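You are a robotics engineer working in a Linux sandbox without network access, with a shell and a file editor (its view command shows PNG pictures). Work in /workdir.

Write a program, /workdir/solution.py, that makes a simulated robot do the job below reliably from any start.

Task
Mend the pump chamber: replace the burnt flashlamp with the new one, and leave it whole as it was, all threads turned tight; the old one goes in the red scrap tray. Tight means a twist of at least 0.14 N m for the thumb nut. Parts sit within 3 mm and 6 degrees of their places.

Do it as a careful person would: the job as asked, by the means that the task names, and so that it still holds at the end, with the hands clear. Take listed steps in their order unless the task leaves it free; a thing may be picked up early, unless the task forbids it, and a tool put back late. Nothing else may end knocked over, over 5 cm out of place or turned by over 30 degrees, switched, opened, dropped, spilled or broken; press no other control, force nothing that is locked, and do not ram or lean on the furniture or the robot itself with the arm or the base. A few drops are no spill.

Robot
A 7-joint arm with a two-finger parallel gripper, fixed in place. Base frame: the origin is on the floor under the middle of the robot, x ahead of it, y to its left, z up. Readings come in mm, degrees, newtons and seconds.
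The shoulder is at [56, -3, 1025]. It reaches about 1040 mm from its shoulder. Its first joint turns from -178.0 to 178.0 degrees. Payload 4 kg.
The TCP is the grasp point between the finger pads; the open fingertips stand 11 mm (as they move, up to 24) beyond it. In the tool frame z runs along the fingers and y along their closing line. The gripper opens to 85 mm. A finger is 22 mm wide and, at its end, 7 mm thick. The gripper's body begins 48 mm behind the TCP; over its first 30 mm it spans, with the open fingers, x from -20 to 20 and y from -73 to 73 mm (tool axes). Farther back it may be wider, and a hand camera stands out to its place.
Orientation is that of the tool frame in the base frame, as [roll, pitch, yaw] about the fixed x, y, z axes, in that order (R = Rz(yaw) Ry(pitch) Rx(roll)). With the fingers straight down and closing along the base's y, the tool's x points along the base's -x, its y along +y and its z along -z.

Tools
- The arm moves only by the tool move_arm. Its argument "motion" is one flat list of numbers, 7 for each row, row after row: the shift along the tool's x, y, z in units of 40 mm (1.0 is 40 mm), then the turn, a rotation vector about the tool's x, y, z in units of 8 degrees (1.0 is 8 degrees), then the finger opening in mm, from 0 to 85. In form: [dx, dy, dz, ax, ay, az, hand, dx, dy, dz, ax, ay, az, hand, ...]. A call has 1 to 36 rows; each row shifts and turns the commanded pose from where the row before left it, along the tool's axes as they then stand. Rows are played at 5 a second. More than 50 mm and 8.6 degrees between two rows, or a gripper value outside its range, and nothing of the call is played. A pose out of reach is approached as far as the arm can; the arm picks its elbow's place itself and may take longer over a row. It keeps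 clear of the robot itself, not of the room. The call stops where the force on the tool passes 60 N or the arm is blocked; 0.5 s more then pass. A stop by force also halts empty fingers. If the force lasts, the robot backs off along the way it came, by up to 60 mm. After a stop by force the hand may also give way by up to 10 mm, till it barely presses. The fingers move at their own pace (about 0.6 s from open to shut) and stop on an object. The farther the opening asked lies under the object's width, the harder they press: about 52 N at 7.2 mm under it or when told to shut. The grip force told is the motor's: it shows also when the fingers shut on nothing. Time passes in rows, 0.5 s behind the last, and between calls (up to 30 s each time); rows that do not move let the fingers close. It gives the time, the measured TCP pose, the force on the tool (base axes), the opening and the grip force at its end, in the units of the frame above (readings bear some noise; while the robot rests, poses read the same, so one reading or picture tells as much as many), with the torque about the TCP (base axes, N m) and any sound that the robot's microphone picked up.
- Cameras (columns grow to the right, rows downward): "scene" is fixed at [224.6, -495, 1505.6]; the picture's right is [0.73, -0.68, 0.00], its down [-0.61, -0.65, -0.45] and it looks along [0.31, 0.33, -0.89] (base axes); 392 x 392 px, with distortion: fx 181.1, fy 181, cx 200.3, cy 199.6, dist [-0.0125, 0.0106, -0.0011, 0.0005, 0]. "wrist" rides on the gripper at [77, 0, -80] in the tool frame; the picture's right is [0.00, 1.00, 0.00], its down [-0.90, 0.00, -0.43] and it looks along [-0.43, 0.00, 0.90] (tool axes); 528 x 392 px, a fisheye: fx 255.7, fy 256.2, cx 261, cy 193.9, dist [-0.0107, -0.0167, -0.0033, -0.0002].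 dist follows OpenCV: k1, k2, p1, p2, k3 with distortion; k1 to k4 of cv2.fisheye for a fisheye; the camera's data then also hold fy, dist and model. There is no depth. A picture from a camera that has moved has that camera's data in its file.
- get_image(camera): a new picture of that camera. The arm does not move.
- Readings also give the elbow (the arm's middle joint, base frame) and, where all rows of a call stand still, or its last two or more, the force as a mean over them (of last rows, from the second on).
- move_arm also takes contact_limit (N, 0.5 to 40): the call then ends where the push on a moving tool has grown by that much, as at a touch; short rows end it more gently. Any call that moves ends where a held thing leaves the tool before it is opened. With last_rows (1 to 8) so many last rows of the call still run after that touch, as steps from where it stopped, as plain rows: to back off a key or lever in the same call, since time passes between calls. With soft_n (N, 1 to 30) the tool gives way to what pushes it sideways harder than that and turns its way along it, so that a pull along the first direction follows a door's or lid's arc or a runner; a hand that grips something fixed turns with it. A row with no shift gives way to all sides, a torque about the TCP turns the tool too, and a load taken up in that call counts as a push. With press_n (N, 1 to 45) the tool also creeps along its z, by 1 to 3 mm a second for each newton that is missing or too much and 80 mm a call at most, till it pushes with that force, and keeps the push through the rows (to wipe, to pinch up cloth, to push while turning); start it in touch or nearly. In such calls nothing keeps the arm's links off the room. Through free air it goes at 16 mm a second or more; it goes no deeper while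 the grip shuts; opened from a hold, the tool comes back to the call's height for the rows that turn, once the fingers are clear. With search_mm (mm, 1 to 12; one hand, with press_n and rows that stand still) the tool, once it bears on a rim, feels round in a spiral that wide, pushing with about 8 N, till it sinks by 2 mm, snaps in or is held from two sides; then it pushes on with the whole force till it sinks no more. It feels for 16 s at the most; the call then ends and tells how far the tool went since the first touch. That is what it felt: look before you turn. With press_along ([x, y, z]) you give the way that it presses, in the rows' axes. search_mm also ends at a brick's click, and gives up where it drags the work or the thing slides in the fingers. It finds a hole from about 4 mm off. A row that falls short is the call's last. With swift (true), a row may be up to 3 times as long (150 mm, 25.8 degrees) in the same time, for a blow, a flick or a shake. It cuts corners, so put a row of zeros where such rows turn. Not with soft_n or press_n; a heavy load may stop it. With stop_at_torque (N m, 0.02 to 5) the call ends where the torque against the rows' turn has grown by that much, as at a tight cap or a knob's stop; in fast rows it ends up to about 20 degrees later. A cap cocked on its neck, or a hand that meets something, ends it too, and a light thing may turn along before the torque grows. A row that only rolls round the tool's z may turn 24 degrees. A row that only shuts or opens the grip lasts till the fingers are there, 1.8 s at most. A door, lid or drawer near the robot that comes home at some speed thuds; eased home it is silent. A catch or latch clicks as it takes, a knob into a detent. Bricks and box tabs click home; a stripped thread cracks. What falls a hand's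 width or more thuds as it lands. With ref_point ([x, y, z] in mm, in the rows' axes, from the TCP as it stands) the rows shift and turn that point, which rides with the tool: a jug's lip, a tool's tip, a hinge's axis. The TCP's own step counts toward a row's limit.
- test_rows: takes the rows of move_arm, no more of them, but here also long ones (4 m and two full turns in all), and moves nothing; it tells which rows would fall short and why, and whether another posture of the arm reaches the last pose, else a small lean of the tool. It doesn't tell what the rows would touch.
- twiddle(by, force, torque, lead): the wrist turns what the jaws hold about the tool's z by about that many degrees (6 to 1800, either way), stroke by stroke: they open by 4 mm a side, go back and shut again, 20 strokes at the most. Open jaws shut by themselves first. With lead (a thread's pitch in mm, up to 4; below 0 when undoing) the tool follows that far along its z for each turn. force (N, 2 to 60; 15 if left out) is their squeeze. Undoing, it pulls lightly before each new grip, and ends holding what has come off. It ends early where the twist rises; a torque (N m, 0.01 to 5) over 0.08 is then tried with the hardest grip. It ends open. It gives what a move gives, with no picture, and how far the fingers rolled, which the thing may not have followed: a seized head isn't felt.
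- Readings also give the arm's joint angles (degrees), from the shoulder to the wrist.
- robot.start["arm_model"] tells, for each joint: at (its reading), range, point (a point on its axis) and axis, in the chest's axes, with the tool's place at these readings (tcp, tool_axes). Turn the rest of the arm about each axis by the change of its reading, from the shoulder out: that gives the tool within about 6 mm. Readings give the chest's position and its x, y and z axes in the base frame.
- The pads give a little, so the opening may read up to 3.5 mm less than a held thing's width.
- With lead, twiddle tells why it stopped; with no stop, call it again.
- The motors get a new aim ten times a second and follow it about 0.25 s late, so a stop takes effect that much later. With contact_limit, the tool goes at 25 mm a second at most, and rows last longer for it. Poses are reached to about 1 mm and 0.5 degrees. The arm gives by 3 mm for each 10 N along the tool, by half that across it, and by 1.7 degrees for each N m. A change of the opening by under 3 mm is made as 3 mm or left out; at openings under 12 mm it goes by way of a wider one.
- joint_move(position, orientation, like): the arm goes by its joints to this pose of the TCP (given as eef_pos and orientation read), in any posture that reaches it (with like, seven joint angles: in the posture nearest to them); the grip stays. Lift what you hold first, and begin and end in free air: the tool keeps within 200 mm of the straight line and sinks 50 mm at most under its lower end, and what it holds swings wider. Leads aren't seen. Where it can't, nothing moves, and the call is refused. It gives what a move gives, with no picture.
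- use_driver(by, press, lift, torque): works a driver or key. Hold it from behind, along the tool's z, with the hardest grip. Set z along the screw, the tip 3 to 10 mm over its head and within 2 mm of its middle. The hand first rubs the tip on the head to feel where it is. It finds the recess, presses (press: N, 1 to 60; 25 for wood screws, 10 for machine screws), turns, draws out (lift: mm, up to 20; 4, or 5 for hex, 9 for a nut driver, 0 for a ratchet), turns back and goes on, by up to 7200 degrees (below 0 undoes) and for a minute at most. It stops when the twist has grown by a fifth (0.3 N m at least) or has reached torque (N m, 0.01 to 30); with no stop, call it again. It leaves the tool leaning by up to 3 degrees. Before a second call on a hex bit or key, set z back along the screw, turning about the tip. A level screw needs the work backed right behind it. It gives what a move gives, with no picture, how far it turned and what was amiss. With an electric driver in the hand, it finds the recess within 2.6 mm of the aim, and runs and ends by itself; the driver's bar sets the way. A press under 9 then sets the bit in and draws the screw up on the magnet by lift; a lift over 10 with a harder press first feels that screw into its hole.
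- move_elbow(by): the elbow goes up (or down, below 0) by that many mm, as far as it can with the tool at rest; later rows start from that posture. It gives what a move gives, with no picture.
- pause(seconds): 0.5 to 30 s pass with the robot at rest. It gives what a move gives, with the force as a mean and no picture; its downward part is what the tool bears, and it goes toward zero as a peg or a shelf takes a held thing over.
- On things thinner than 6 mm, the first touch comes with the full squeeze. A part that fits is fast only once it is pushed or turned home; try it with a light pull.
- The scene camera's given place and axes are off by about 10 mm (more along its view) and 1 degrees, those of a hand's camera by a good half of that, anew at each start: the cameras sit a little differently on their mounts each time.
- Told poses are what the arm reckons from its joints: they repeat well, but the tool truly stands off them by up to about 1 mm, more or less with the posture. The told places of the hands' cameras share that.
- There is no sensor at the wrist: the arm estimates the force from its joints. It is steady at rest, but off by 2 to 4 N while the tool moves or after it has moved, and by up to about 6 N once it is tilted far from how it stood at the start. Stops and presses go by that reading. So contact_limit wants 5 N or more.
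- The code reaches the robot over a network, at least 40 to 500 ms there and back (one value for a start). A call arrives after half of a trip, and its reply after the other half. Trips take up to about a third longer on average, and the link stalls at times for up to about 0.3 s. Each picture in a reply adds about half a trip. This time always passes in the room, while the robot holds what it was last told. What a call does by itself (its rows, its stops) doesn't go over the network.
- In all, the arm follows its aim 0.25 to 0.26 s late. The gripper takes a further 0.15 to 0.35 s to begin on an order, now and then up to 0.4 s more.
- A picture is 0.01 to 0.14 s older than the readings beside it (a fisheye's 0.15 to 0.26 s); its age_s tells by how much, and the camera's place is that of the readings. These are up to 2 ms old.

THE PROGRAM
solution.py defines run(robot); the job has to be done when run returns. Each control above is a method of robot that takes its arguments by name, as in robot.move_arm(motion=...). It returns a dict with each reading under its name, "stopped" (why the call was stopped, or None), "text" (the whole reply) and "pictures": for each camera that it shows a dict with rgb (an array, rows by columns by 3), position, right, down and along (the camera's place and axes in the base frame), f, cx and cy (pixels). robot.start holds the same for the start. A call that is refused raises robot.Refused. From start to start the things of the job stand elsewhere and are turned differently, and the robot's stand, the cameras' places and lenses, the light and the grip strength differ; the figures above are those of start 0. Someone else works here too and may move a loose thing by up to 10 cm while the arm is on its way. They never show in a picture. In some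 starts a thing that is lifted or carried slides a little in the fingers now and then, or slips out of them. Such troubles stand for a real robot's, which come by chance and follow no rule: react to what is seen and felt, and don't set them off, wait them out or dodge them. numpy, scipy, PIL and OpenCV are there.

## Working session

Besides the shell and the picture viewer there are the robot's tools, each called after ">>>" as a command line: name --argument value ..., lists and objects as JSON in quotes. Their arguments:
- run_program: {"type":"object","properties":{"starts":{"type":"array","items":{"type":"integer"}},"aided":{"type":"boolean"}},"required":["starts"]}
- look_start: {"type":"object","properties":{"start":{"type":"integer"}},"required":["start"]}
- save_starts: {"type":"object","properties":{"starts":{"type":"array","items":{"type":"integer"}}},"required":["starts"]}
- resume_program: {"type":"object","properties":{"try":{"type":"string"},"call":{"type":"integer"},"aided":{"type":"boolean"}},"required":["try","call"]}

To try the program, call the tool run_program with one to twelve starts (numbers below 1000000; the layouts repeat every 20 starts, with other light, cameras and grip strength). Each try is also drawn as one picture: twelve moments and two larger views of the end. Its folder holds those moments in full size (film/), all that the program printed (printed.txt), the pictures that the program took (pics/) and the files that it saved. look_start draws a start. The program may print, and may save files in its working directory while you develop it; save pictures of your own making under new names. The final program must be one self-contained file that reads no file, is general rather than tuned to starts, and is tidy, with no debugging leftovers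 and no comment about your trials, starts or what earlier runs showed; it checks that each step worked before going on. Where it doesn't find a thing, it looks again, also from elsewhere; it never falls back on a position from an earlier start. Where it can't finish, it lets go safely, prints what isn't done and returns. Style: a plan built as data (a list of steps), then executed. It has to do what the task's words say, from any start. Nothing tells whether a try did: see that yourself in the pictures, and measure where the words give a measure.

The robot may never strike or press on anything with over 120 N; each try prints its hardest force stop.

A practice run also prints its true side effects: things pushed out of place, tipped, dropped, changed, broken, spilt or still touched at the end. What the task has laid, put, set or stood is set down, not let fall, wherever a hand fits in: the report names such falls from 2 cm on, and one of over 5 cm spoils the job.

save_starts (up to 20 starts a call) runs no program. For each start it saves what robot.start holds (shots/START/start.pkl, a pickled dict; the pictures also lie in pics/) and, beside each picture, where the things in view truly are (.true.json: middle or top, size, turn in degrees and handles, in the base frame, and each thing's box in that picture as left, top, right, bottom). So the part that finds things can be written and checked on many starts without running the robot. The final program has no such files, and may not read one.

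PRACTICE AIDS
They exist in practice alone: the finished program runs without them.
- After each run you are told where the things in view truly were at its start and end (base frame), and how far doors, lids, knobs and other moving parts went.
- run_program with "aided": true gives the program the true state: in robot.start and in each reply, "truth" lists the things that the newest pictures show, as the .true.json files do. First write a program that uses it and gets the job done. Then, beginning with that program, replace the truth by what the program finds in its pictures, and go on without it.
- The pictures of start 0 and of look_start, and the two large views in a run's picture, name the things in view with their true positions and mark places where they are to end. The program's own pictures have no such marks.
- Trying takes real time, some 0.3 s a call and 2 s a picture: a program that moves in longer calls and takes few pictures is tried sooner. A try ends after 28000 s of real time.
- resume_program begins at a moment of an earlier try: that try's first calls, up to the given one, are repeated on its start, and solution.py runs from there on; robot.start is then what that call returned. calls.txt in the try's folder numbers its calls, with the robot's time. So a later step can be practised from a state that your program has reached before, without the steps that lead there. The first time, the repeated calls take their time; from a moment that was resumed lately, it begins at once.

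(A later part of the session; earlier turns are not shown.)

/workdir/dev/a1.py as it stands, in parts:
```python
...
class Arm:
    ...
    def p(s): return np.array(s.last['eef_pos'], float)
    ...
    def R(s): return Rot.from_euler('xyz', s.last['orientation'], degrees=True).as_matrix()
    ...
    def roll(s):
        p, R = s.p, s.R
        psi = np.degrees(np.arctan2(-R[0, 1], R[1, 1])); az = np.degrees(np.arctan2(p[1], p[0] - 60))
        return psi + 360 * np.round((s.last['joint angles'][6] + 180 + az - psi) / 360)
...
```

View /workdir/m.png

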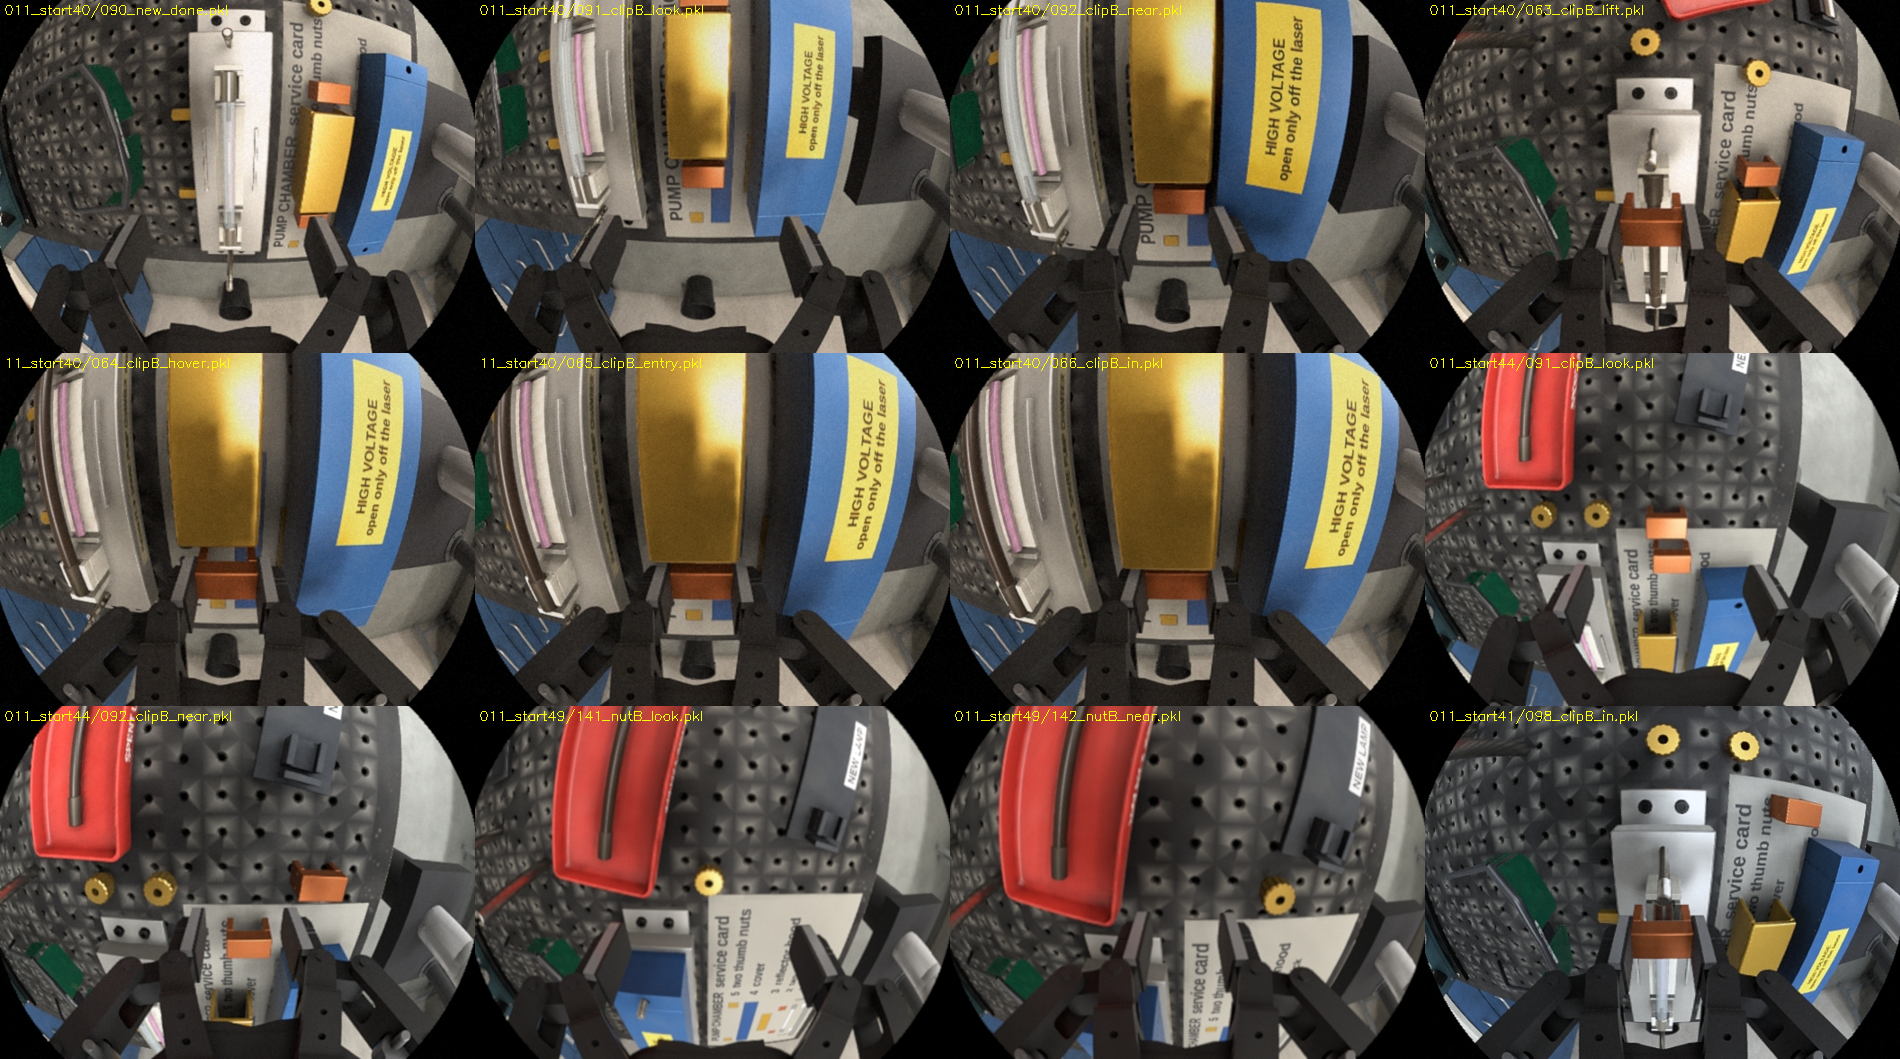

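```bash
cd /workdir
python - <<'E'
import pickle,glob,numpy as np,os
TR = {'nut': 'thumb nut', 'cover': 'chamber cover', 'hood': 'hood', 'clip': 'clip', 'old': 'burnt flashlamp', 'new': 'new flashlamp'}
for s in range(40,52):
    out=[];prev=None
    for f in sorted(glob.glob(f'runs/011_start{s}/*_*_*.pkl')):
        n,name,st=os.path.basename(f)[:-4].split('_')
        if st not in('grip','lift','hover','entry'): continue
        r=pickle.load(open(f,'rb')); p=np.array(r['arm']['eef_pos'])
        ts=[t for t in r['truth'] if TR[name.rstrip('AB')] in t['name']]
        if not ts: continue
        t=min(ts,key=lambda t:np.linalg.norm(t['centre']-p)); d=t['centre']-p
        if st=='grip':
            if name.startswith('nut') and int(n)<30: out.append('%s@%.1f,%.1f,%.1f'%(name,*d))
        elif np.linalg.norm(d-prev)>2.2 and not(name=='old' and st=='hover'): out.append('SLIDE %s %s %s tilt%s'%(name,st,(d-prev).round(1),t['tilt']))
        prev=d
    print(s,out)
E
grep -h "^tw" runs/011_start4[0-3]/log.txt | sed -e 's/F \[[^]]*\]//' | cut -c1-200 | head -14; grep -h "^tw\|^press" runs/011_start49/log.txt | tail -9 | cut -c1-220
```

```text
40 ['nutB@-0.5,0.4,-16.7', 'nutA@-0.7,-0.8,-16.8']
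41 ['nutB@0.3,-1.6,-18.3', 'nutA@0.0,-1.3,-19.4']
42 ['nutB@-0.4,0.1,-15.6', 'nutA@-0.6,-0.5,-17.1']
43 ['nutB@0.6,0.4,-17.5', 'nutA@0.3,1.1,-16.0']
44 ['nutB@0.1,-0.3,-17.1', 'nutA@0.0,-0.3,-16.9', 'SLIDE clipB lift [ -0.6   0.6 -30.4] tilt0']
45 ['nutB@0.1,0.5,-17.2', 'nutA@-0.7,0.5,-18.0', 'SLIDE hood hover [ 0.  -0.7 -4.2] tilt0', 'SLIDE clipA lift [  0.    0.  -26.7] tilt0']
46 ['nutB@0.1,0.2,-21.1', 'nutA@-0.2,0.3,-18.4']
47 ['nutB@-0.5,0.3,-15.5', 'nutA@-0.6,0.5,-17.6']
48 ['nutB@-0.4,-0.3,-15.0', 'nutA@0.0,1.0,-16.0']
49 ['nutB@-0.3,0.4,-15.2', 'nutA@-0.2,1.2,-16.3', 'SLIDE nutB lift [  0.2   0.  -30.1] tilt0']
50 ['nutB@-0.4,-0.2,-17.4', 'nutA@0.3,0.1,-16.3']
51 ['nutB@0.0,-0.4,-17.5', 'nutA@-0.2,0.5,-18.1']
tw 99.5 [560.4, -109.0, 1002.9] [-179.9, 0.2, -179.7]  T [-0.29, -0.09, 0.07] w 32.4 0.1  ['fingers rolled: -810.0', 'strokes: 5']
tw 169.1 [560.8, -109.1, 1005.5] [179.3, -0.2, -179.9]  T [-0.23, 0.14, -0.04] w 32.4 0.0  ['fingers rolled: -720.0', 'strokes: 5']
tw 235.8 [560.5, -109.4, 1012.7] [179.9, -0.5, -179.7]  T [-0.58, 0.17, -0.13] w 22.1 38.2 it has come off its thread and is still held ['fingers rolled: -720.0', 'strokes: 5']
tw 329.3 [560.4, 89.2, 1003.6] [-179.9, 0.4, -149.8]  T [-0.12, -0.1, -0.06] w 32.4 0.1  ['fingers rolled: -840.0', 'strokes: 5']
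tw 398.5 [560.4, 89.1, 1006.6] [179.6, 0.5, -149.7]  T [-0.31, 0.03, 0.04] w 32.4 0.1  ['fingers rolled: -720.0', 'strokes: 5']
tw 464.8 [560.7, 88.8, 1013.8] [179.7, -0.1, -149.9]  T [-0.24, -0.23, -0.26] w 22.1 37.7 it has come off its thread and is still held ['fingers rolled: -720.0', 'strokes: 5']
tw 110.9 [610.2, -157.8, 1004.7] [179.4, 0.2, 160.1]  T [0.11, 0.43, -0.09] w 32.9 0.1  ['fingers rolled: -970.0', 'strokes: 6']
tw 180.3 [609.6, -157.5, 1007.1] [179.5, -0.1, 160.1]  T [0.2, -0.09, 0.15] w 32.9 0.0  ['fingers rolled: -720.0', 'strokes: 5']
tw 231.2 [609.7, -158.4, 1014.3] [179.6, -0.1, 159.8]  T [0.3, 0.22, -0.2] w 22.0 42.1 it has come off its thread and is still held ['fingers rolled: -540.0', 'strokes: 4']
tw 335.6 [609.3, 40.1, 1005.2] [179.1, 0.5, 179.5]  T [0.12, 0.19, 0.0] w 32.9 0.1  ['fingers rolled: -990.0', 'strokes: 6']
tw 405.4 [609.5, 40.2, 1008.1] [179.2, 0.1, -170.4]  T [0.19, 0.25, -0.11] w 32.9 0.0  ['fingers rolled: -730.0', 'strokes: 5']
tw 455.9 [610.0, 39.3, 1014.4] [179.3, 0.1, 179.8]  T [-0.38, 0.08, -0.16] w 21.7 41.8 it has come off its thread and is still held ['fingers rolled: -530.0', 'strokes: 4']
tw 116.8 [610.6, -208.6, 1002.2] [-179.6, 0.1, 149.9]  T [-0.01, 0.1, 0.11] w 32.4 0.0  ['fingers rolled: -960.0', 'strokes: 6']
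tw 186.8 [609.6, -208.6, 1004.3] [179.5, 0.4, 149.5]  T [0.02, 0.03, 0.07] w 32.4 0.0  ['fingers rolled: -720.0', 'strokes: 5']
tw 456.4 [660.2, -12.2, 1011.3] [-179.9, 0.0, 169.4] F [0.2, 0.9, -1.0] T [-0.02, 0.2, -0.01] w 22.0 41.0 it has come off its thread and is still held ['fingers rolled: -540.0', 'strokes: 4']
press15 642.6 [660.5, -176.1, 975.7] [-179.7, -0.2, -89.9] F [-2.3, 0.4, 13.6] T [0.31, 0.57, 0.01] w 31.9 41.9  
press25 644.8 [660.2, -175.6, 974.6] [-179.7, -0.3, -89.9] F [-3.4, 1.2, 24.6] T [0.37, 0.79, 0.05] w 31.9 41.6  ['heard: snap']
press15 673.4 [661.0, -44.8, 976.2] [179.8, 0.0, -90.1] F [-3.2, 1.1, 14.6] T [0.11, 0.31, 0.18] w 31.9 42.3  
press25 675.5 [660.9, -44.9, 976.2] [180.0, 0.0, -90.0] F [-6.3, 0.6, 24.2] T [0.24, 0.34, 0.15] w 31.9 42.3  
press35 677.7 [660.3, -44.5, 974.9] [-179.6, -0.1, -90.0] F [-7.0, 0.6, 34.9] T [0.39, 0.68, 0.04] w 31.9 42.3  ['heard: snap']
tw 818.7 [660.7, -11.9, 1005.6] [179.6, -0.4, -170.5] F [-0.1, 0.5, -1.1] T [-0.07, 0.0, 0.06] w 32.5 0.0  ['fingers rolled: 800.0', 'strokes: 5']
tw 890.8 [660.3, -12.0, 1004.3] [179.6, 0.7, -171.1] F [-1.5, 0.1, 0.0] T [0.03, -0.07, 0.03] w 32.5 0.1  ['fingers rolled: 900.0', 'strokes: 6']
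tw 951.6 [659.9, -12.0, 1002.2] [-179.9, -0.1, 12.5] F [2.3, -2.1, -0.8] T [0.33, 0.34, 0.03] w 33.1 0.0 the twist at the wrist rose to the torque asked for ['fingers rolled: 451.0', 'strokes: 6']
```

```bash
cd /workdir && cat > dev/vis.py <<'E'
import cv2
import numpy as np
from scipy.spatial.transform import Rotation


def turn(vector):
    """The matrix of a rotation vector given in degrees."""
    return Rotation.from_rotvec(np.asarray(vector, float), degrees=True).as_matrix()


def yawed(angle):
    return turn([0, 0, angle])


def ramp(value, low, high):
    return np.clip((value - low) / (high - low), 0, 1)


class Pose:
    def __init__(self, position, axes=np.eye(3)):
        self.p, self.R = np.array(position, float), np.array(axes, float)

    def __matmul__(self, other):
        return Pose(self.place(other.p), self.R @ other.R)

    def place(self, points):
        return np.asarray(points, float) @ self.R.T + self.p

    def local(self, points):
        return (np.asarray(points, float) - self.p) @ self.R

    def inverse(self):
        return Pose(-self.p @ self.R, self.R.T)

    def nudged(self, step):
        """This pose after a shift (mm) and a turn (degrees) along its own axes."""
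        return self @ Pose(step[:3], turn(step[3:]))

    @property
    def yaw(self):
        return np.degrees(np.arctan2(self.R[1, 0], self.R[0, 0]))

    @property
    def tilt(self):
        return np.degrees(np.arccos(np.clip(abs(self.R[2, 2]), 0, 1)))


def hue_mask(rgb, hue, spread, saturation, value):
    """How surely (0 to 1) each colour is of the given hue and at least so strong and bright."""
    hsv = cv2.cvtColor(np.asarray(rgb, np.float32).reshape(-1, 1, 3), cv2.COLOR_RGB2HSV).reshape(rgb.shape)
    off = np.abs((hsv[..., 0] - hue + 180) % 360 - 180)
    return (ramp(off, spread + 4, spread) * ramp(hsv[..., 1], saturation - 0.1, saturation)
            * ramp(hsv[..., 2], 0.7 * value, value))


class Shot:
    """A white-balanced picture of the hand camera with its geometry."""

    def __init__(self, picture, mount):
        rgb = picture["rgb"].astype(np.float32)
        pixels = rgb[::4, ::4].reshape(-1, 3)
        pixels = pixels[(pixels.min(1) > 30) & (pixels.max(1) < 240)]
        gain = np.ones(3)
        for limit in (0.4, 0.25, 0.15):
            scaled = pixels * gain
            grey = scaled[np.ptp(scaled, axis=1) < limit * scaled.max(1)].mean(0)
            gain *= grey.mean() / grey
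        self.rgb = (rgb * gain).astype(np.float32)
        axes = np.column_stack([picture["right"], picture["down"], picture["along"]])
        self.told = Pose(picture["position"], Rotation.from_matrix(axes).as_matrix())
        self.mount = mount
        self.focal = np.array([picture["f"], picture["fy"]], float)
        self.centre = np.array([picture["cx"], picture["cy"]], float)
        self.dist = np.array(picture["dist"], float)

    @property
    def camera(self):
        return self.told.nudged(self.mount)

    def bend(self, angle):
        return angle * np.polyval(np.r_[self.dist[::-1], 1], angle ** 2)

    def project(self, points, camera=None):
        q = (camera or self.camera).local(points)
        radius = np.hypot(q[..., 0], q[..., 1]) + 1e-9
        scale = self.bend(np.minimum(np.arctan2(radius, q[..., 2]), 1.5)) / radius
        return q[..., :2] * scale[..., None] * self.focal + self.centre

    def on_plane(self, pixels, height):
        """Where the rays of these pixels meet a level plane."""
        q = (np.asarray(pixels, float) - self.centre) / self.focal
        radius = np.linalg.norm(q, axis=-1, keepdims=True) + 1e-9
        angles = np.linspace(0, 1.4, 300)
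        angle = np.interp(radius, self.bend(angles), angles)
        camera = self.camera
        rays = np.concatenate([q / radius * np.sin(angle), np.cos(angle)], -1) @ camera.R.T
        return camera.p + rays * (height - camera.p[2]) / np.minimum(rays[..., 2:], -1e-3)

    def inside(self, pixels, margin=3):
        rows, columns = self.rgb.shape[:2]
        return ((pixels[..., 0] > margin) & (pixels[..., 0] < columns - 1 - margin) & (pixels[..., 1] > margin)
                & (pixels[..., 1] < rows - 1 - margin)
                & (np.linalg.norm(pixels - self.centre, axis=-1) < columns / 2 - 6 - margin))

    def sample(self, pixels):
        pixels = pixels.astype(np.float32)
        return cv2.remap(self.rgb, pixels[..., 0], pixels[..., 1], cv2.INTER_CUBIC, borderMode=cv2.BORDER_REPLICATE)
E
cat > dev/data.py <<'E'
import pickle,glob,os,numpy as np,cv2
from vis import *
def load(f, mount=None):
    r=pickle.load(open(f,'rb')); sh=Shot(r['pictures']['wrist'], np.zeros(6) if mount is None else mount)
    sh.truth=r.get('truth',[]); sh.arm=r['arm']; sh.name=f
    sh.tool=Pose(r['arm']['eef_pos'],Rotation.from_euler('xyz',r['arm']['orientation'],degrees=True).as_matrix())
    return sh
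def one(d,pat): return sorted(glob.glob(f'{d}/*{pat}.pkl'))
def truth(sh,name,near=None):
    ts=[t for t in sh.truth if name in t['name'] and 'centre' in t]
    if not ts: return None
    t=ts[0] if near is None else min(ts,key=lambda t:np.linalg.norm(np.array(t['centre'])-near))
    P=Pose(t['centre'],yawed(t['yaw']%180)); P.t=t['tilt']; return P
def crop(sh,box,k=4):
    l,t,r,b=box; m=np.clip(sh.rgb[t:b,l:r,::-1],0,255).astype(np.uint8)
    return cv2.resize(m,None,fx=k,fy=k,interpolation=cv2.INTER_CUBIC)
def tile(ims,cols,out='/workdir/m.png'):
    h=max(m.shape[0] for m in ims); w=max(m.shape[1] for m in ims); rows=-(-len(ims)//cols)
    W=np.zeros((h*rows,w*cols,3),np.uint8)
    for i,m in enumerate(ims): W[i//cols*h:i//cols*h+m.shape[0], i%cols*w:i%cols*w+m.shape[1]]=m
    cv2.imwrite(out,W)
E
cd dev && python - <<'E'
from data import *
ims=[]
for s,n in [(40,'nutA_near'),(41,'nutA_near'),(43,'nutB_near'),(49,'nutB_near'),(44,'clipA_near'),(46,'clipA_near'),(47,'clipB_near'),(48,'clipB_near')]:
  for f in (one(f'../runs/011_start{s}',n)[0],):
    sh=load(f); ims.append(crop(sh,(200,150,325,280),3))
for s,n,i in [(41,'nutA_hover',0),(42,'nutA_hover',0),(49,'nutA_hover',1),(49,'nutA_entry',1),(43,'clipA_hover',1),(43,'clipA_entry',1),(47,'clipB_entry',1),(50,'clipB_in',1)]:
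    sh=load(one(f'../runs/011_start{s}',n)[i]); ims.append(crop(sh,(200,180,325,310),3))
tile(ims,4)
E
```

```text
(no output)
```

View /workdir/m.png

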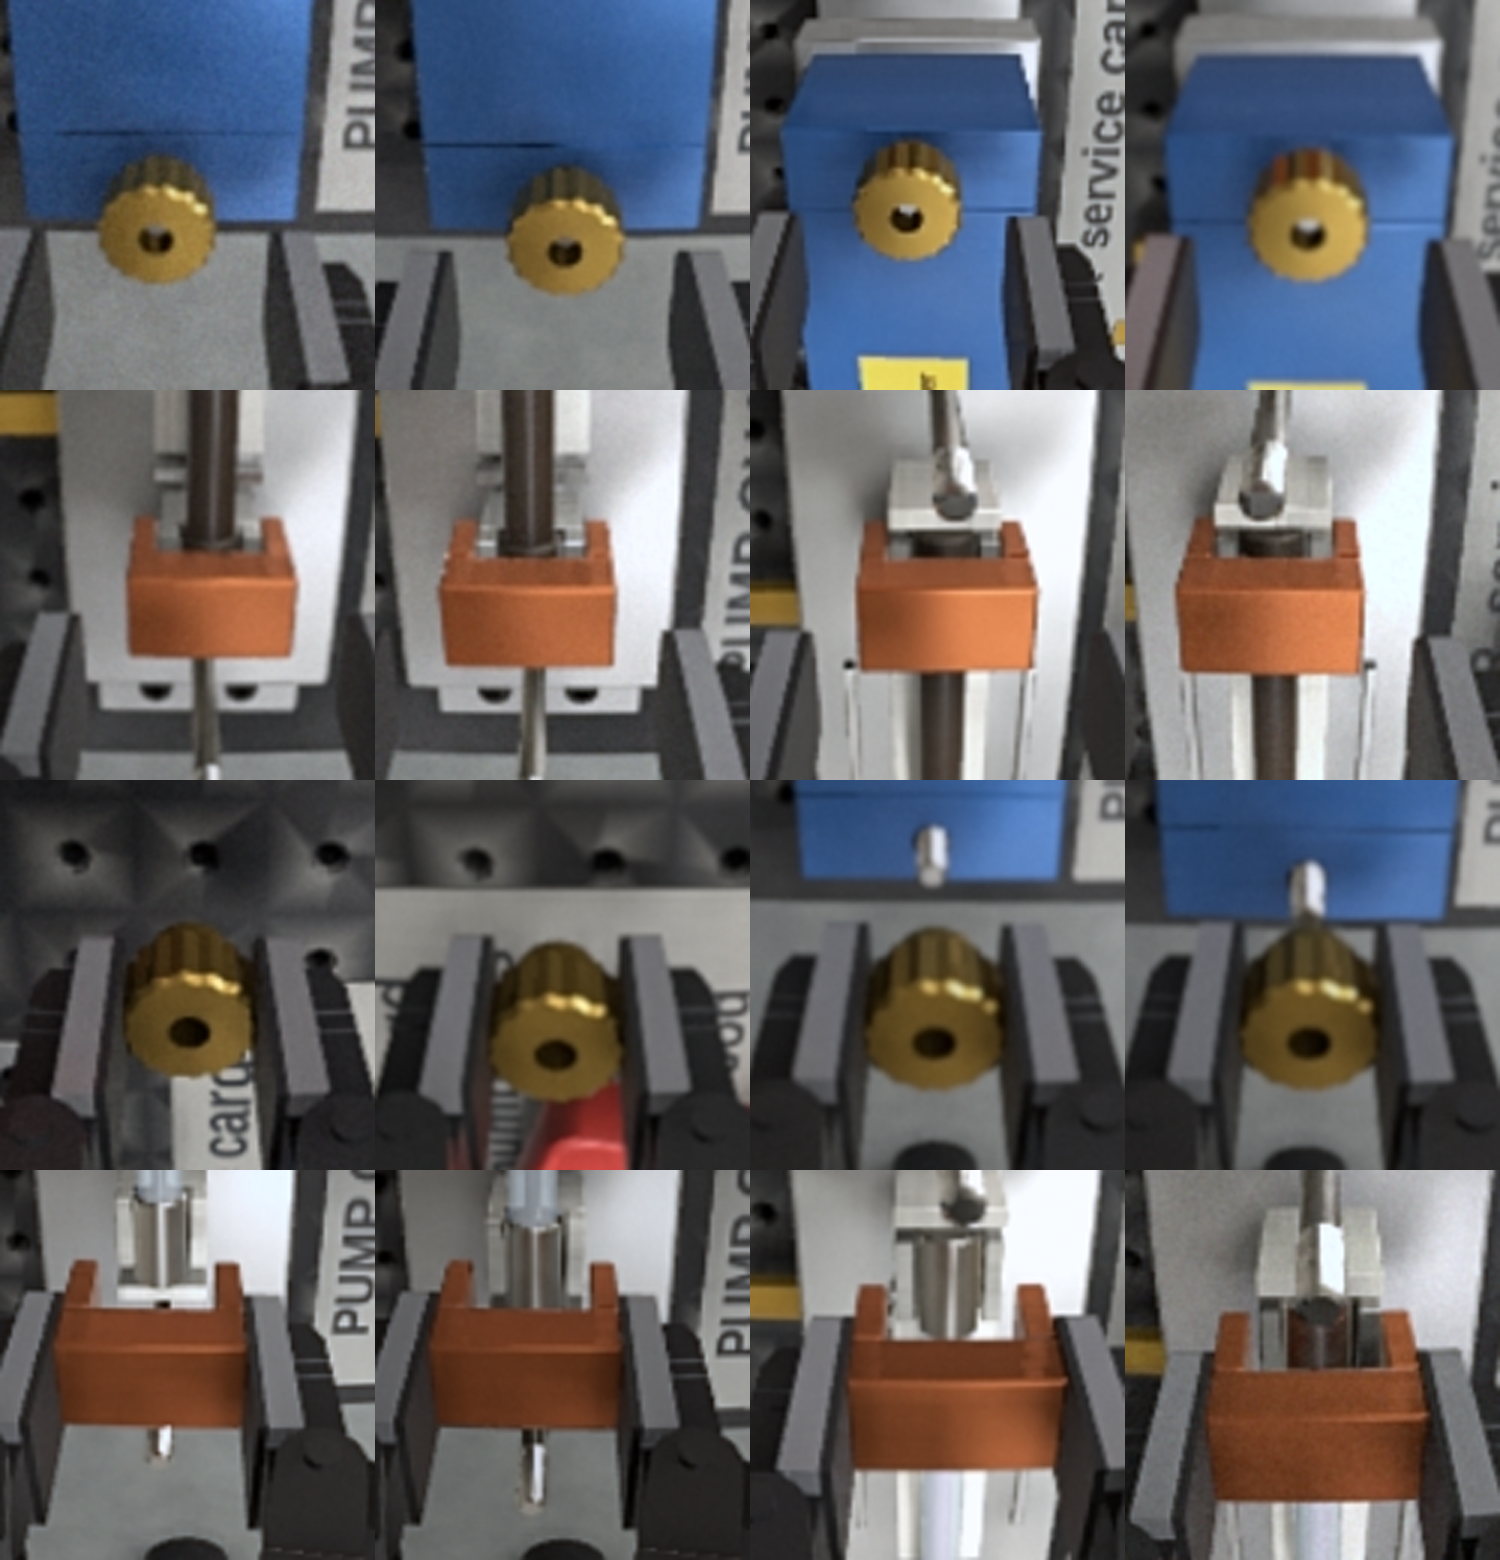

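```bash
cd /workdir/dev && cat >> vis.py <<'E'


class Paint:
    """A surface's colour: a mix of red, green and blue in which it stands out, and the range of its hue."""

    def __init__(self, mix, *shade):
        self.mix, self.shade = np.array(mix, np.float32), shade

    def mask(self, rgb):
        return hue_mask(rgb, *self.shade)


BLUE = Paint((-1, 0, 1), 214, 14, 0.35, 22)
YELLOW = Paint((0.5, 0.5, -1), 52, 14, 0.25, 60)
GOLD = Paint((0.5, 0.5, -1), 45, 13, 0.3, 25)
COPPER = Paint((1, -0.3, -0.7), 21, 9, 0.4, 30)
RED = Paint((1, -0.5, -0.5), 0, 9, 0.4, 50)
PALE = Paint((1 / 3, 1 / 3, 1 / 3))
DARK = Paint((-1 / 3, -1 / 3, -1 / 3))


class Solid:
    """A convex prism: an anticlockwise outline drawn out along one axis."""

    def __init__(self, outline, low, high, paint=None, axis=2):
        outline = np.array(outline, float)
        n = len(outline)
        side = np.roll(outline, -1, 0) - outline
        side = np.c_[side[:, 1], -side[:, 0], np.zeros(n)] / np.linalg.norm(side, axis=1, keepdims=True)
        points = np.vstack([np.c_[outline, np.full(n, z)] for z in (low, high)])
        self.points = np.roll(points, axis + 1, 1)
        self.normals = np.roll(np.vstack([side, [0, 0, -1], [0, 0, 1]]), axis + 1, 1)
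        self.offsets = (self.points @ self.normals.T).max(0)
        self.edges = np.array([edge for i in range(n) for edge in (
            (i, (i + 1) % n, i, n), (n + i, n + (i + 1) % n, i, n + 1), (i, n + i, (i - 1) % n, i))])
        self.paint = paint

    def entry(self, eye, points):
        """At what share of the way from the eye to each point its ray enters the solid (inf: never)."""
        speed = (points - eye) @ self.normals.T
        share = (self.offsets - self.normals @ eye) / np.where(np.abs(speed) < 1e-9, 1e-9, speed)
        enter = np.where(speed < 0, share, 0).max(-1)
        return np.where(enter < np.where(speed >= 0, share, np.inf).min(-1), enter, np.inf)

    def rim(self, eye, spacing):
        """Points on the outline that the eye sees, with the directions along it and out of it."""
        facing = self.normals @ eye > self.offsets
        points, along, outward = [], [], []
        for a, b, one, other in self.edges[facing[self.edges[:, 2]] != facing[self.edges[:, 3]]]:
            edge = self.points[b] - self.points[a]
            length = np.linalg.norm(edge)
            if length < 1:
                continue
            n = max(1, int(length / spacing))
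            out = np.cross(edge, self.points[a] - eye)
            out *= np.sign(out @ (self.normals[one] + self.normals[other])) / np.linalg.norm(out)
            points.append(self.points[a] + edge * ((np.arange(n) + 0.5) / n)[:, None])
            along += [edge / length] * n
            outward += [out] * n
        return np.vstack(points), np.array(along), np.array(outward)


def box(x, y, z, paint=None):
    (x0, x1), (y0, y1), (z0, z1) = [(-v / 2, v / 2) if np.isscalar(v) else sorted(v) for v in (x, y, z)]
    return Solid([(x0, y0), (x1, y0), (x1, y1), (x0, y1)], z0, z1, paint)


def rod(diameter, low, high, paint=None, axis=2, centre=(0, 0)):
    angles = np.arange(20) * np.pi / 10
    return Solid(np.c_[np.cos(angles), np.sin(angles)] * diameter * 0.503 + centre, low, high, paint, axis)


def channel(length, width, height, wall, roof, paint):
    return [box(length, width, (height / 2 - roof, height / 2), paint)] + [
        box(length, (s * width / 2, s * (width / 2 - wall)), height, paint) for s in (-1, 1)]


def fingertip(opening):
    """How far the fingertips stand beyond the TCP."""
    return np.interp(opening, [20, 40, 57, 72, 85], [24, 22.5, 19.7, 16, 11])


def finger_solids(opening):
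    tip, half = fingertip(opening), opening / 2
    return [box(70, 90, (-90, -50))] + [solid for s in (-1, 1) for solid in (
        box(24, (s * (half + 1.5), s * (half + 13)), (tip - 40, tip + 1)),
        box(40, (s * (half + 1.5), s * 75), (-70, tip - 34)))]


def outline(shot, solids, pose, spacing=2.5):
    """The points of a thing's outline that a shot shows: in the thing's axes, in pixels, their normals, paints."""
    eye = pose.local(shot.camera.p)
    found = []
    for solid in solids:
        if solid.paint is None:
            continue
        points, along, outward = solid.rim(eye, spacing)
        seen = np.ones(len(points), bool)
        for other in solids:
            if other is not solid:
                entry = other.entry(eye, points + outward * 0.6)
                seen &= np.isinf(entry) if other.paint is solid.paint else entry > 0.99
        for finger in shot.fingers:
            seen &= finger.entry(shot.tool.local(shot.camera.p), shot.tool.local(pose.place(points))) > 1
        pixels, ahead, beside = [shot.project(pose.place(points + d * 0.5)) for d in (0, along, outward)]
        normals = (ahead - pixels) @ [[0, 1], [-1, 0]]
        normals *= np.sign((normals * (beside - pixels)).sum(1, keepdims=True))
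        normals /= np.linalg.norm(normals, axis=1, keepdims=True) + 1e-9
        seen &= shot.inside(pixels)
        if seen.any():
            found.append((points[seen], pixels[seen], normals[seen], solid.paint))
    return found


def match_edges(shot, solids, pose, reach):
    """Seeks the colour edge within reach (pixels) of each outline point."""
    steps = np.arange(-reach - 2.5, reach + 2.6, 0.5)
    matches = []
    for points, pixels, normals, paint in outline(shot, solids, pose):
        line = pixels[:, None] + steps[:, None] * normals[:, None]
        colours = np.mean([shot.sample(line + k * normals[:, None, ::-1] * [1, -1]) for k in (-1, 0, 1)], 0)
        level = colours @ paint.mix
        fall = np.maximum(level[:, 3:-5] + level[:, 2:-6] - level[:, 5:-3] - level[:, 6:-2], 0) / 2
        score = fall[:, 1:-1] * (fall[:, 1:-1] >= np.maximum(fall[:, :-2], fall[:, 2:]))
        if paint.shade:
            mask = paint.mask(colours)
            score = score * mask[:, 1:-9] * (1 - 0.9 * mask[:, 10:])
        best = np.argmax(np.minimum(score, 25 + 0.2 * score) * np.exp(-(steps[5:-5] / reach) ** 2), 1)
        rows = np.arange(len(best))
        before, peak, after = [fall[rows, best + k] for k in range(3)]
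        offset = steps[best + 5] + np.clip(0.25 * (after - before) / np.maximum(2 * peak - before - after, 1e-3), -1, 1)
        matches.append((points, pixels + offset[:, None] * normals, normals, ramp(score[rows, best], 4, 20)))
    return [np.concatenate(column) for column in zip(*matches)]


def settle(residuals, state, sigma, weights, scale):
    """Robust least squares; sigma holds how far each unknown is expected to lie from zero."""
    state = state.copy()
    free = np.flatnonzero(sigma)
    for _ in range(4):
        error = residuals(state)
        slopes = np.column_stack([residuals(state + 0.02 * np.eye(len(state))[i]) - error for i in free]) / 0.02
        weighted = slopes.T * weights / (1 + (error / scale) ** 2) ** 2
        prior = 1 / sigma[free] ** 2
        state[free] -= np.linalg.solve(weighted @ slopes + np.diag(prior), weighted @ error + prior * state[free])
    return state


def fit(shots, solids, guess, sigma, reaches=(8, 4, 2, 1.5), calibrate=False):
    """Lays a thing's outline on the shots. Gives its pose and the share of the outline that lies on an edge.

    With calibrate, the camera's seat on its mount is fitted too.
    """
    mount = shots[0].mount
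    state = np.r_[np.zeros(6), mount]
    sigma = np.r_[sigma, np.multiply([6, 6, 6, 1, 1, 1], calibrate)]

    def residuals(state):
        pose = guess.nudged(state[:6])
        return np.concatenate([((shot.project(pose.place(points), shot.told.nudged(state[6:])) - pixels)
                                * normals).sum(1) for shot, (points, pixels, normals, _) in matches])

    for reach in reaches:
        matches = [(shot, match_edges(shot, solids, guess.nudged(state[:6]), reach)) for shot in shots]
        matches = [(shot, match) for shot, match in matches if match]
        if not matches:
            return guess, 0.0
        weights = np.concatenate([match[3] for _, match in matches])
        state = settle(residuals, state, sigma, weights, 0.8 * reach)
        mount[:] = state[6:]
    return guess.nudged(state[:6]), float(np.mean((weights > 0.2) & (np.abs(residuals(state)) < 1.2)))
E
python - <<'E'
s=open('vis.py').read()
s=s.replace('''    def __init__(self, picture, mount):
''','''    def __init__(self, picture, mount, tool, opening):
''').replace('''        self.mount = mount
''','''        self.mount, self.tool, self.fingers = mount, tool, finger_solids(opening)
''')
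open('vis.py','w').write(s)
s=open('data.py').read()
s=s.replace('''sh=Shot(r['pictures']['wrist'], np.zeros(6) if mount is None else mount)''','''tool=Pose(r['arm']['eef_pos'],Rotation.from_euler('xyz',r['arm']['orientation'],degrees=True).as_matrix())
    sh=Shot(r['pictures']['wrist'], np.zeros(6) if mount is None else mount, tool, r['arm']['grip_width'])''')
s+='''
def draw(sh,solids,pose,box=None,k=3,reach=1.5,pad=15,size=None):
    m=match_edges(sh,solids,pose,reach)
    if not m: return np.zeros((10,10,3),np.uint8)
    pts,q,n,w=m; px=sh.project(pose.place(pts))
    if box is None:
        lo=np.maximum(px.min(0)-pad,0).astype(int); hi=np.minimum(px.max(0)+pad,[528,392]).astype(int); box=(lo[0],lo[1],hi[0],hi[1])
    if size: k=size/max(box[2]-box[0],box[3]-box[1])
    im=crop(sh,box,k); r=((px-q)*n).sum(1)
    for a,wi,ri in zip(px,w,r):
        c=(0,255,0) if wi>0.2 and abs(ri)<1.2 else (255,0,255)
        cv2.circle(im,tuple(((a-box[:2]+0.5)*k-0.5).round().astype(int)),1,c,-1)
    cv2.putText(im,sh.name.split('start')[-1][:-4],(2,12),0,0.42,(0,255,255),1)
    return im
'''
open('data.py','w').write(s)
E
cat > t1.py <<'E'
from data import *
import time
def cover_model(L=216,W=57,ll=72,lw=32): return [box(L,W,48,BLUE), box(ll,lw,(24,24.3),YELLOW)]
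NUTS=[rod(22,24,45,None,centre=(s*99,0)) for s in (-1,1)]
M={}
for s in range(40,52):
    d=f'../runs/011_start{s}'; mount=np.zeros(6)
    shots=[load(f,mount) for f in one(d,'_c[0-9]')]
    T=truth(shots[0],'cover'); t=time.time()
    P,q=fit(shots,cover_model()+NUTS,T,[10,10,10,0,0,3],(16,12,8,4,2,1.5),True)
    print(s,(P.p-T.p).round(2),round(P.yaw,2),mount.round(2),round(q,2),round(time.time()-t,1))
    M[s]=(mount,P)
    if s==41: tile([draw(sh,cover_model()+NUTS,P,size=600) for sh in shots],3)
pickle.dump(M,open('cal.pkl','wb'))
E
python t1.py
```

```text
40 [ 0.44 -0.05  0.14] 89.64 [ 4.6   1.22 -0.99 -0.18 -0.12  0.06] 0.46 0.4
41 [-0.78  1.01 -1.96] 91.1 [-1.74 -2.81  0.46 -0.57  0.38 -0.85] 0.46 0.4
42 [0.32 0.33 1.48] 89.93 [ 1.5  -3.4  -1.16 -0.94 -0.4  -0.06] 0.43 0.4
43 [-0.05 -4.92  4.15] 90.09 [  1.17  12.75 -21.28   2.21   0.99  -0.49] 0.45 0.4
44 [0.75 6.76 2.69] 89.5 [ -1.33  10.48 -10.11   2.28  -1.16   0.09] 0.46 0.4
45 [ 0.32 -0.06  0.74] 90.22 [ 4.28  0.42 -4.62 -0.56 -0.06  0.47] 0.49 0.4
46 [-0.15 -4.96  4.27] 89.59 [ 0.96  8.44 -9.03  1.87  1.23  0.48] 0.45 0.4
47 [ 0.2  -1.16  1.46] 89.75 [-4.46  2.03  0.84  0.55  0.76  0.01] 0.51 0.4
48 [ 0.18 -0.31  2.04] 89.22 [5.66 2.09 4.56 0.16 0.09 0.25] 0.48 0.4
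49 [ 0.33 -1.07  0.35] 89.16 [-0.02  2.11  3.34  0.41 -0.07  0.19] 0.46 0.4
50 [-0.17  0.44  0.96] 90.19 [-0.33 -4.43  3.19 -0.11 -0.24  0.41] 0.46 0.4
51 [-0.27  0.16  0.88] 90.3 [-0.03  6.26 -4.81  0.62  0.82  0.  ] 0.51 0.4
```

View /workdir/m.png

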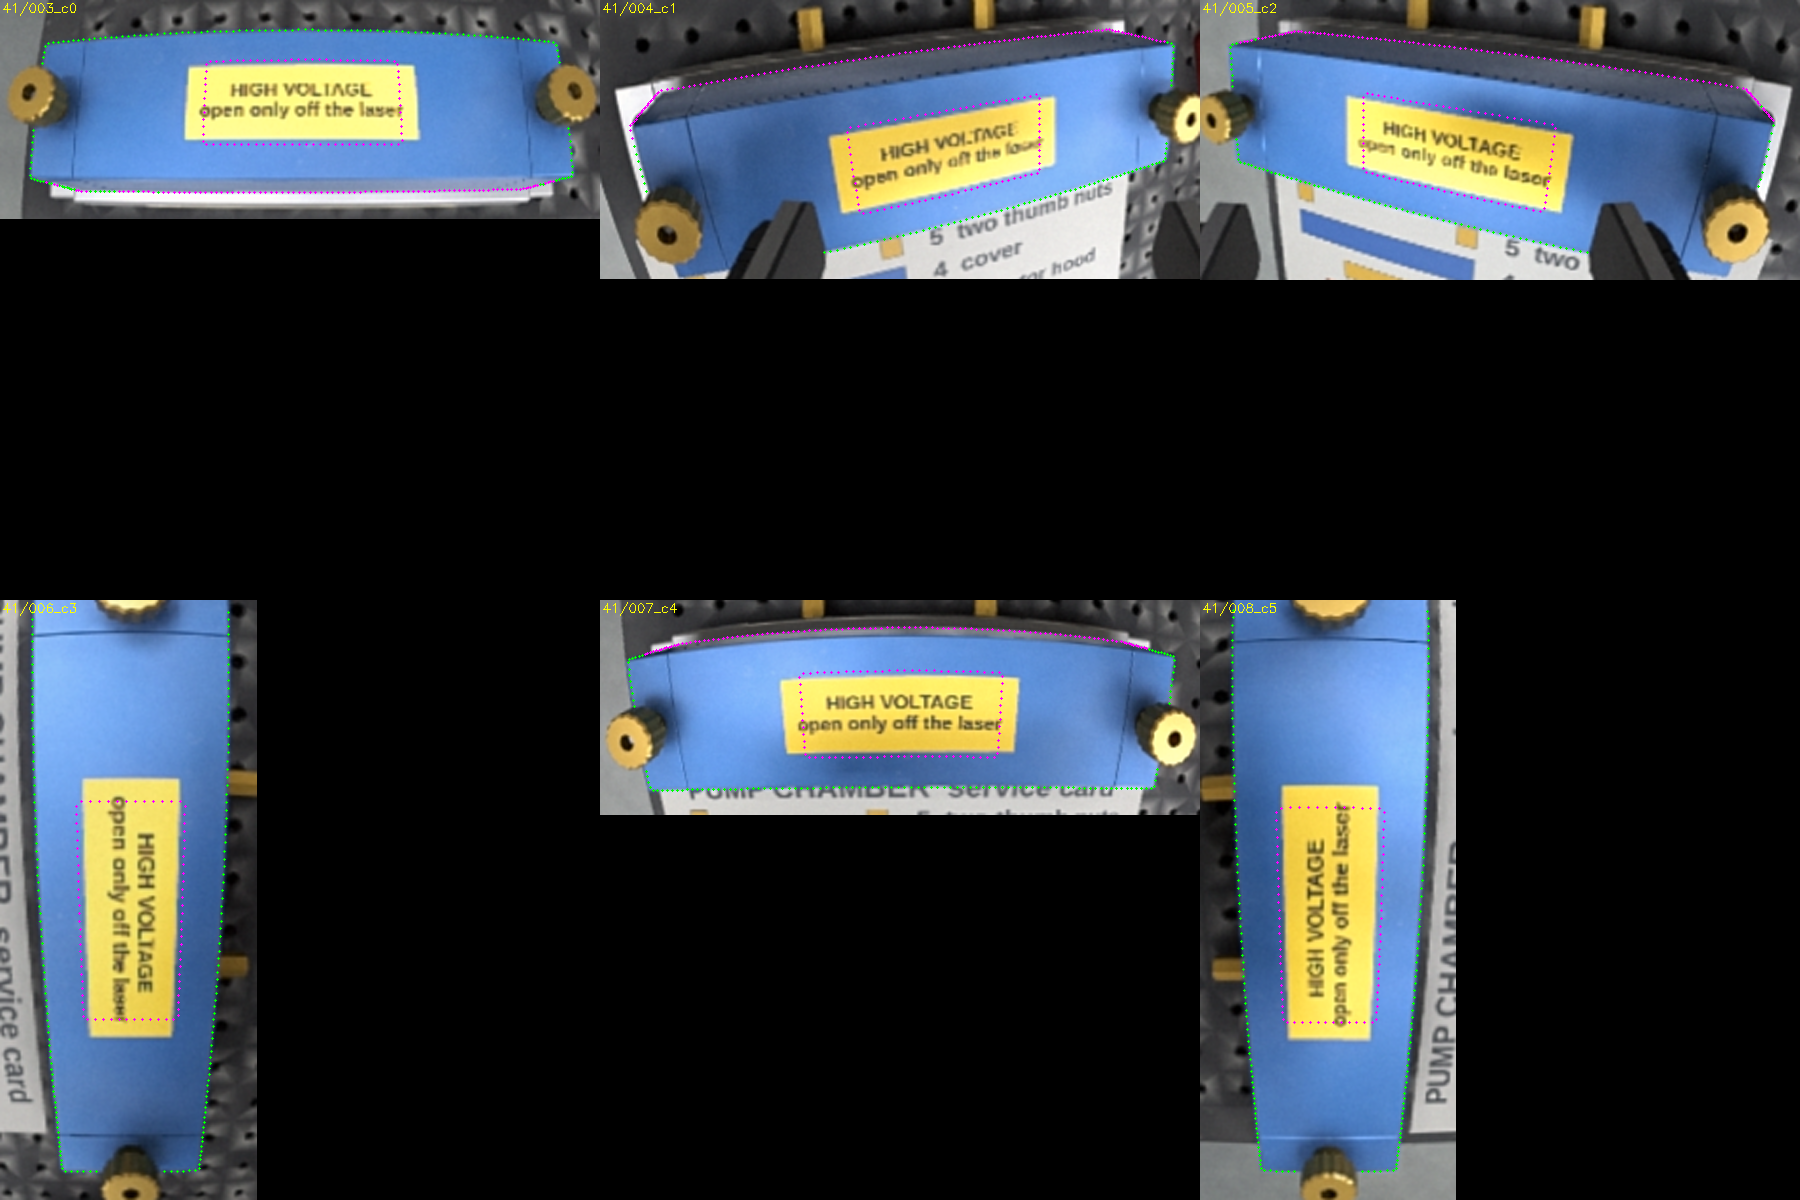

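```bash
cd /workdir/dev && cat >> data.py <<'E'
def resid_report(items,solids_list,keyfn):
    """items: (shot,pose,solids). mean outward residual in mm by key"""
    from collections import defaultdict
    acc=defaultdict(list)
    for sh,pose,solids in items:
        m=match_edges(sh,solids,pose,3)
        if not m: continue
        pts,q,n,w=m; W=pose.place(pts); px=sh.project(W); mm=np.linalg.norm(W-sh.camera.p,axis=1)/255
        r=((q-px)*n).sum(1)*mm
        for p,ri,wi in zip(pts,r,w): acc[keyfn(p)].append((ri,wi))
    for k in sorted(acc,key=str):
        a=np.array(acc[k]); g=a[a[:,1]>0.3,0]
        if len(g): print('  ',k,len(a),'found %.2f'%(len(g)/len(a)),'med %.2f'%np.median(g),'iqr %.2f'%np.subtract(*np.percentile(g,[75,25])))
E
cat > t1.py <<'E'
from data import *
import time,sys
def cover_model(L=216,W=57,ll=84,lw=28): return [box(L,W,(23.9,24),BLUE), box(ll,lw,(24.2,24.3),YELLOW)]
NUTS=[rod(22,24,45,None,centre=(s*99,0)) for s in (-1,1)]
M={}; items=[]
mod=cover_model()+NUTS
for d in [f'../runs/011_start{s}' for s in range(40,52)]+[f'../runs/010_start{s}' for s in range(21,33)]:
    mount=np.zeros(6); s=int(d[-2:])
    shots=[load(f,mount) for f in one(d,'c[0-5]')]
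    T=truth(shots[0],'cover'); t=time.time()
    P,q=fit(shots,mod,T,[10,10,10,0,0,3],(16,12,8,4,2,1.5),True)
    print(s,(P.p-T.p).round(2),round(P.yaw,2),mount.round(2),round(q,2),round(time.time()-t,1))
    M[s]=(mount,P); items+=[(sh,P,mod) for sh in shots]
resid_report(items,None,lambda p:('label' if p[2]>24.1 else 'top', 'end' if abs(abs(p[0])-(42 if p[2]>24.1 else 108))<0.01 else 'side', int(np.sign(p[0] if abs(abs(p[0])-(42 if p[2]>24.1 else 108))<0.01 else p[1]))))
pickle.dump(M,open('cal.pkl','wb'))
E
python t1.py
```

```text
40 [ 0.44  0.03 -0.08] 89.52 [ 4.5   0.04 -0.42 -0.48 -0.11  0.22] 0.94 0.4
41 [-0.77  1.15 -2.09] 91.34 [-1.7  -3.35  1.14 -0.71  0.4  -1.09] 0.95 0.4
42 [0.31 0.28 0.85] 89.85 [ 1.33 -3.89 -0.06 -1.04 -0.36  0.08] 0.96 0.3
43 [-0.03 -0.22  0.32] 89.72 [  5.87   0.18 -12.98  -1.    -0.26  -0.32] 0.94 0.2
44 [0.62 0.48 0.06] 90.09 [-4.99  1.83 -5.48 -0.09 -0.02 -0.28] 0.93 0.2
45 [0.32 0.25 0.93] 90.31 [ 4.6  -1.09 -4.83 -0.96 -0.15  0.33] 0.88 0.2
46 [-0.1  -0.82  0.92] 90.03 [ 5.68 -1.18 -1.88 -0.69 -0.01 -0.18] 0.94 0.3
47 [ 0.2  -1.15  1.01] 89.93 [-4.27  0.58  1.72  0.15  0.72 -0.15] 0.97 0.3
48 [0.19 0.03 1.12] 89.16 [ 5.7  -0.22  6.19 -0.5   0.06  0.31] 0.9 0.2
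49 [ 0.35 -0.96  0.03] 89.04 [ 0.2  -0.14  4.03 -0.21 -0.17  0.32] 0.93 0.3
50 [-0.19  0.52  0.51] 90.24 [ 0.02 -4.99  4.19 -0.24 -0.36  0.33] 0.92 0.3
51 [-0.25  0.23  0.41] 90.43 [ 0.02  4.24 -3.91  0.09  0.82 -0.12] 0.94 0.2
21 [0.44 0.63 0.88] 89.92 [  0.6   -2.91 -11.44   0.02   0.08  -0.46] 0.94 0.4
22 [-0.67 -1.06  0.87] 89.82 [-2.25 -1.58 -5.56 -0.58  0.24 -0.18] 0.96 0.3
23 [ 0.05 -0.28  0.22] 89.93 [-1.45 -5.43 -6.77 -0.85 -0.25  0.55] 0.94 0.4
24 [ 0.64 -0.76  0.35] 90.15 [ 6.03  6.25 -5.06 -0.26 -0.35 -0.07] 0.95 0.4
25 [-0.07 -1.07  0.42] 89.8 [-1.28  2.22  0.66 -0.24  0.61 -0.23] 0.93 0.4
26 [-0.56 -0.72  0.09] 89.98 [-1.94  0.12  0.44 -0.33 -0.18  0.11] 0.94 0.4
27 [ 0.43 -0.15 -0.31] 89.31 [-1.38 -1.9  -6.26 -0.18 -0.65  0.9 ] 0.96 0.4
28 [-0.2  -0.33  1.15] 89.77 [ 7.51 -0.69 -4.76 -0.4  -0.28 -0.05] 0.91 0.4
29 [-0.34  0.3   0.72] 89.86 [-5.82  1.99 -1.71 -0.4   0.52  0.09] 0.95 0.4
30 [-0.31  0.93  0.73] 90.3 [ 4.09 -3.91  4.88 -0.35  0.08  0.  ] 0.94 0.4
31 [-0.39 -0.27  0.3 ] 90.16 [-3.08 -0.87 -0.36 -0.65  0.22 -0.56] 0.92 0.4
32 [ 0.59 -0.75  0.76] 90.22 [ 1.37 -8.75 -3.27  0.27  0.27 -0.55] 0.91 0.4
   ('label', 'end', -1) 1584 found 0.97 med 0.45 iqr 0.48
   ('label', 'end', 1) 1584 found 0.99 med 0.61 iqr 0.38
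   ('label', 'side', -1) 4752 found 1.00 med 0.06 iqr 0.16
   ('label', 'side', 1) 4752 found 0.99 med 0.03 iqr 0.16
   ('top', 'end', -1) 1408 found 0.99 med 0.07 iqr 0.45
   ('top', 'end', 1) 1403 found 0.99 med -0.02 iqr 0.35
   ('top', 'side', -1) 12225 found 0.92 med -0.08 iqr 0.19
   ('top', 'side', 1) 11194 found 0.93 med -0.09 iqr 0.26
```

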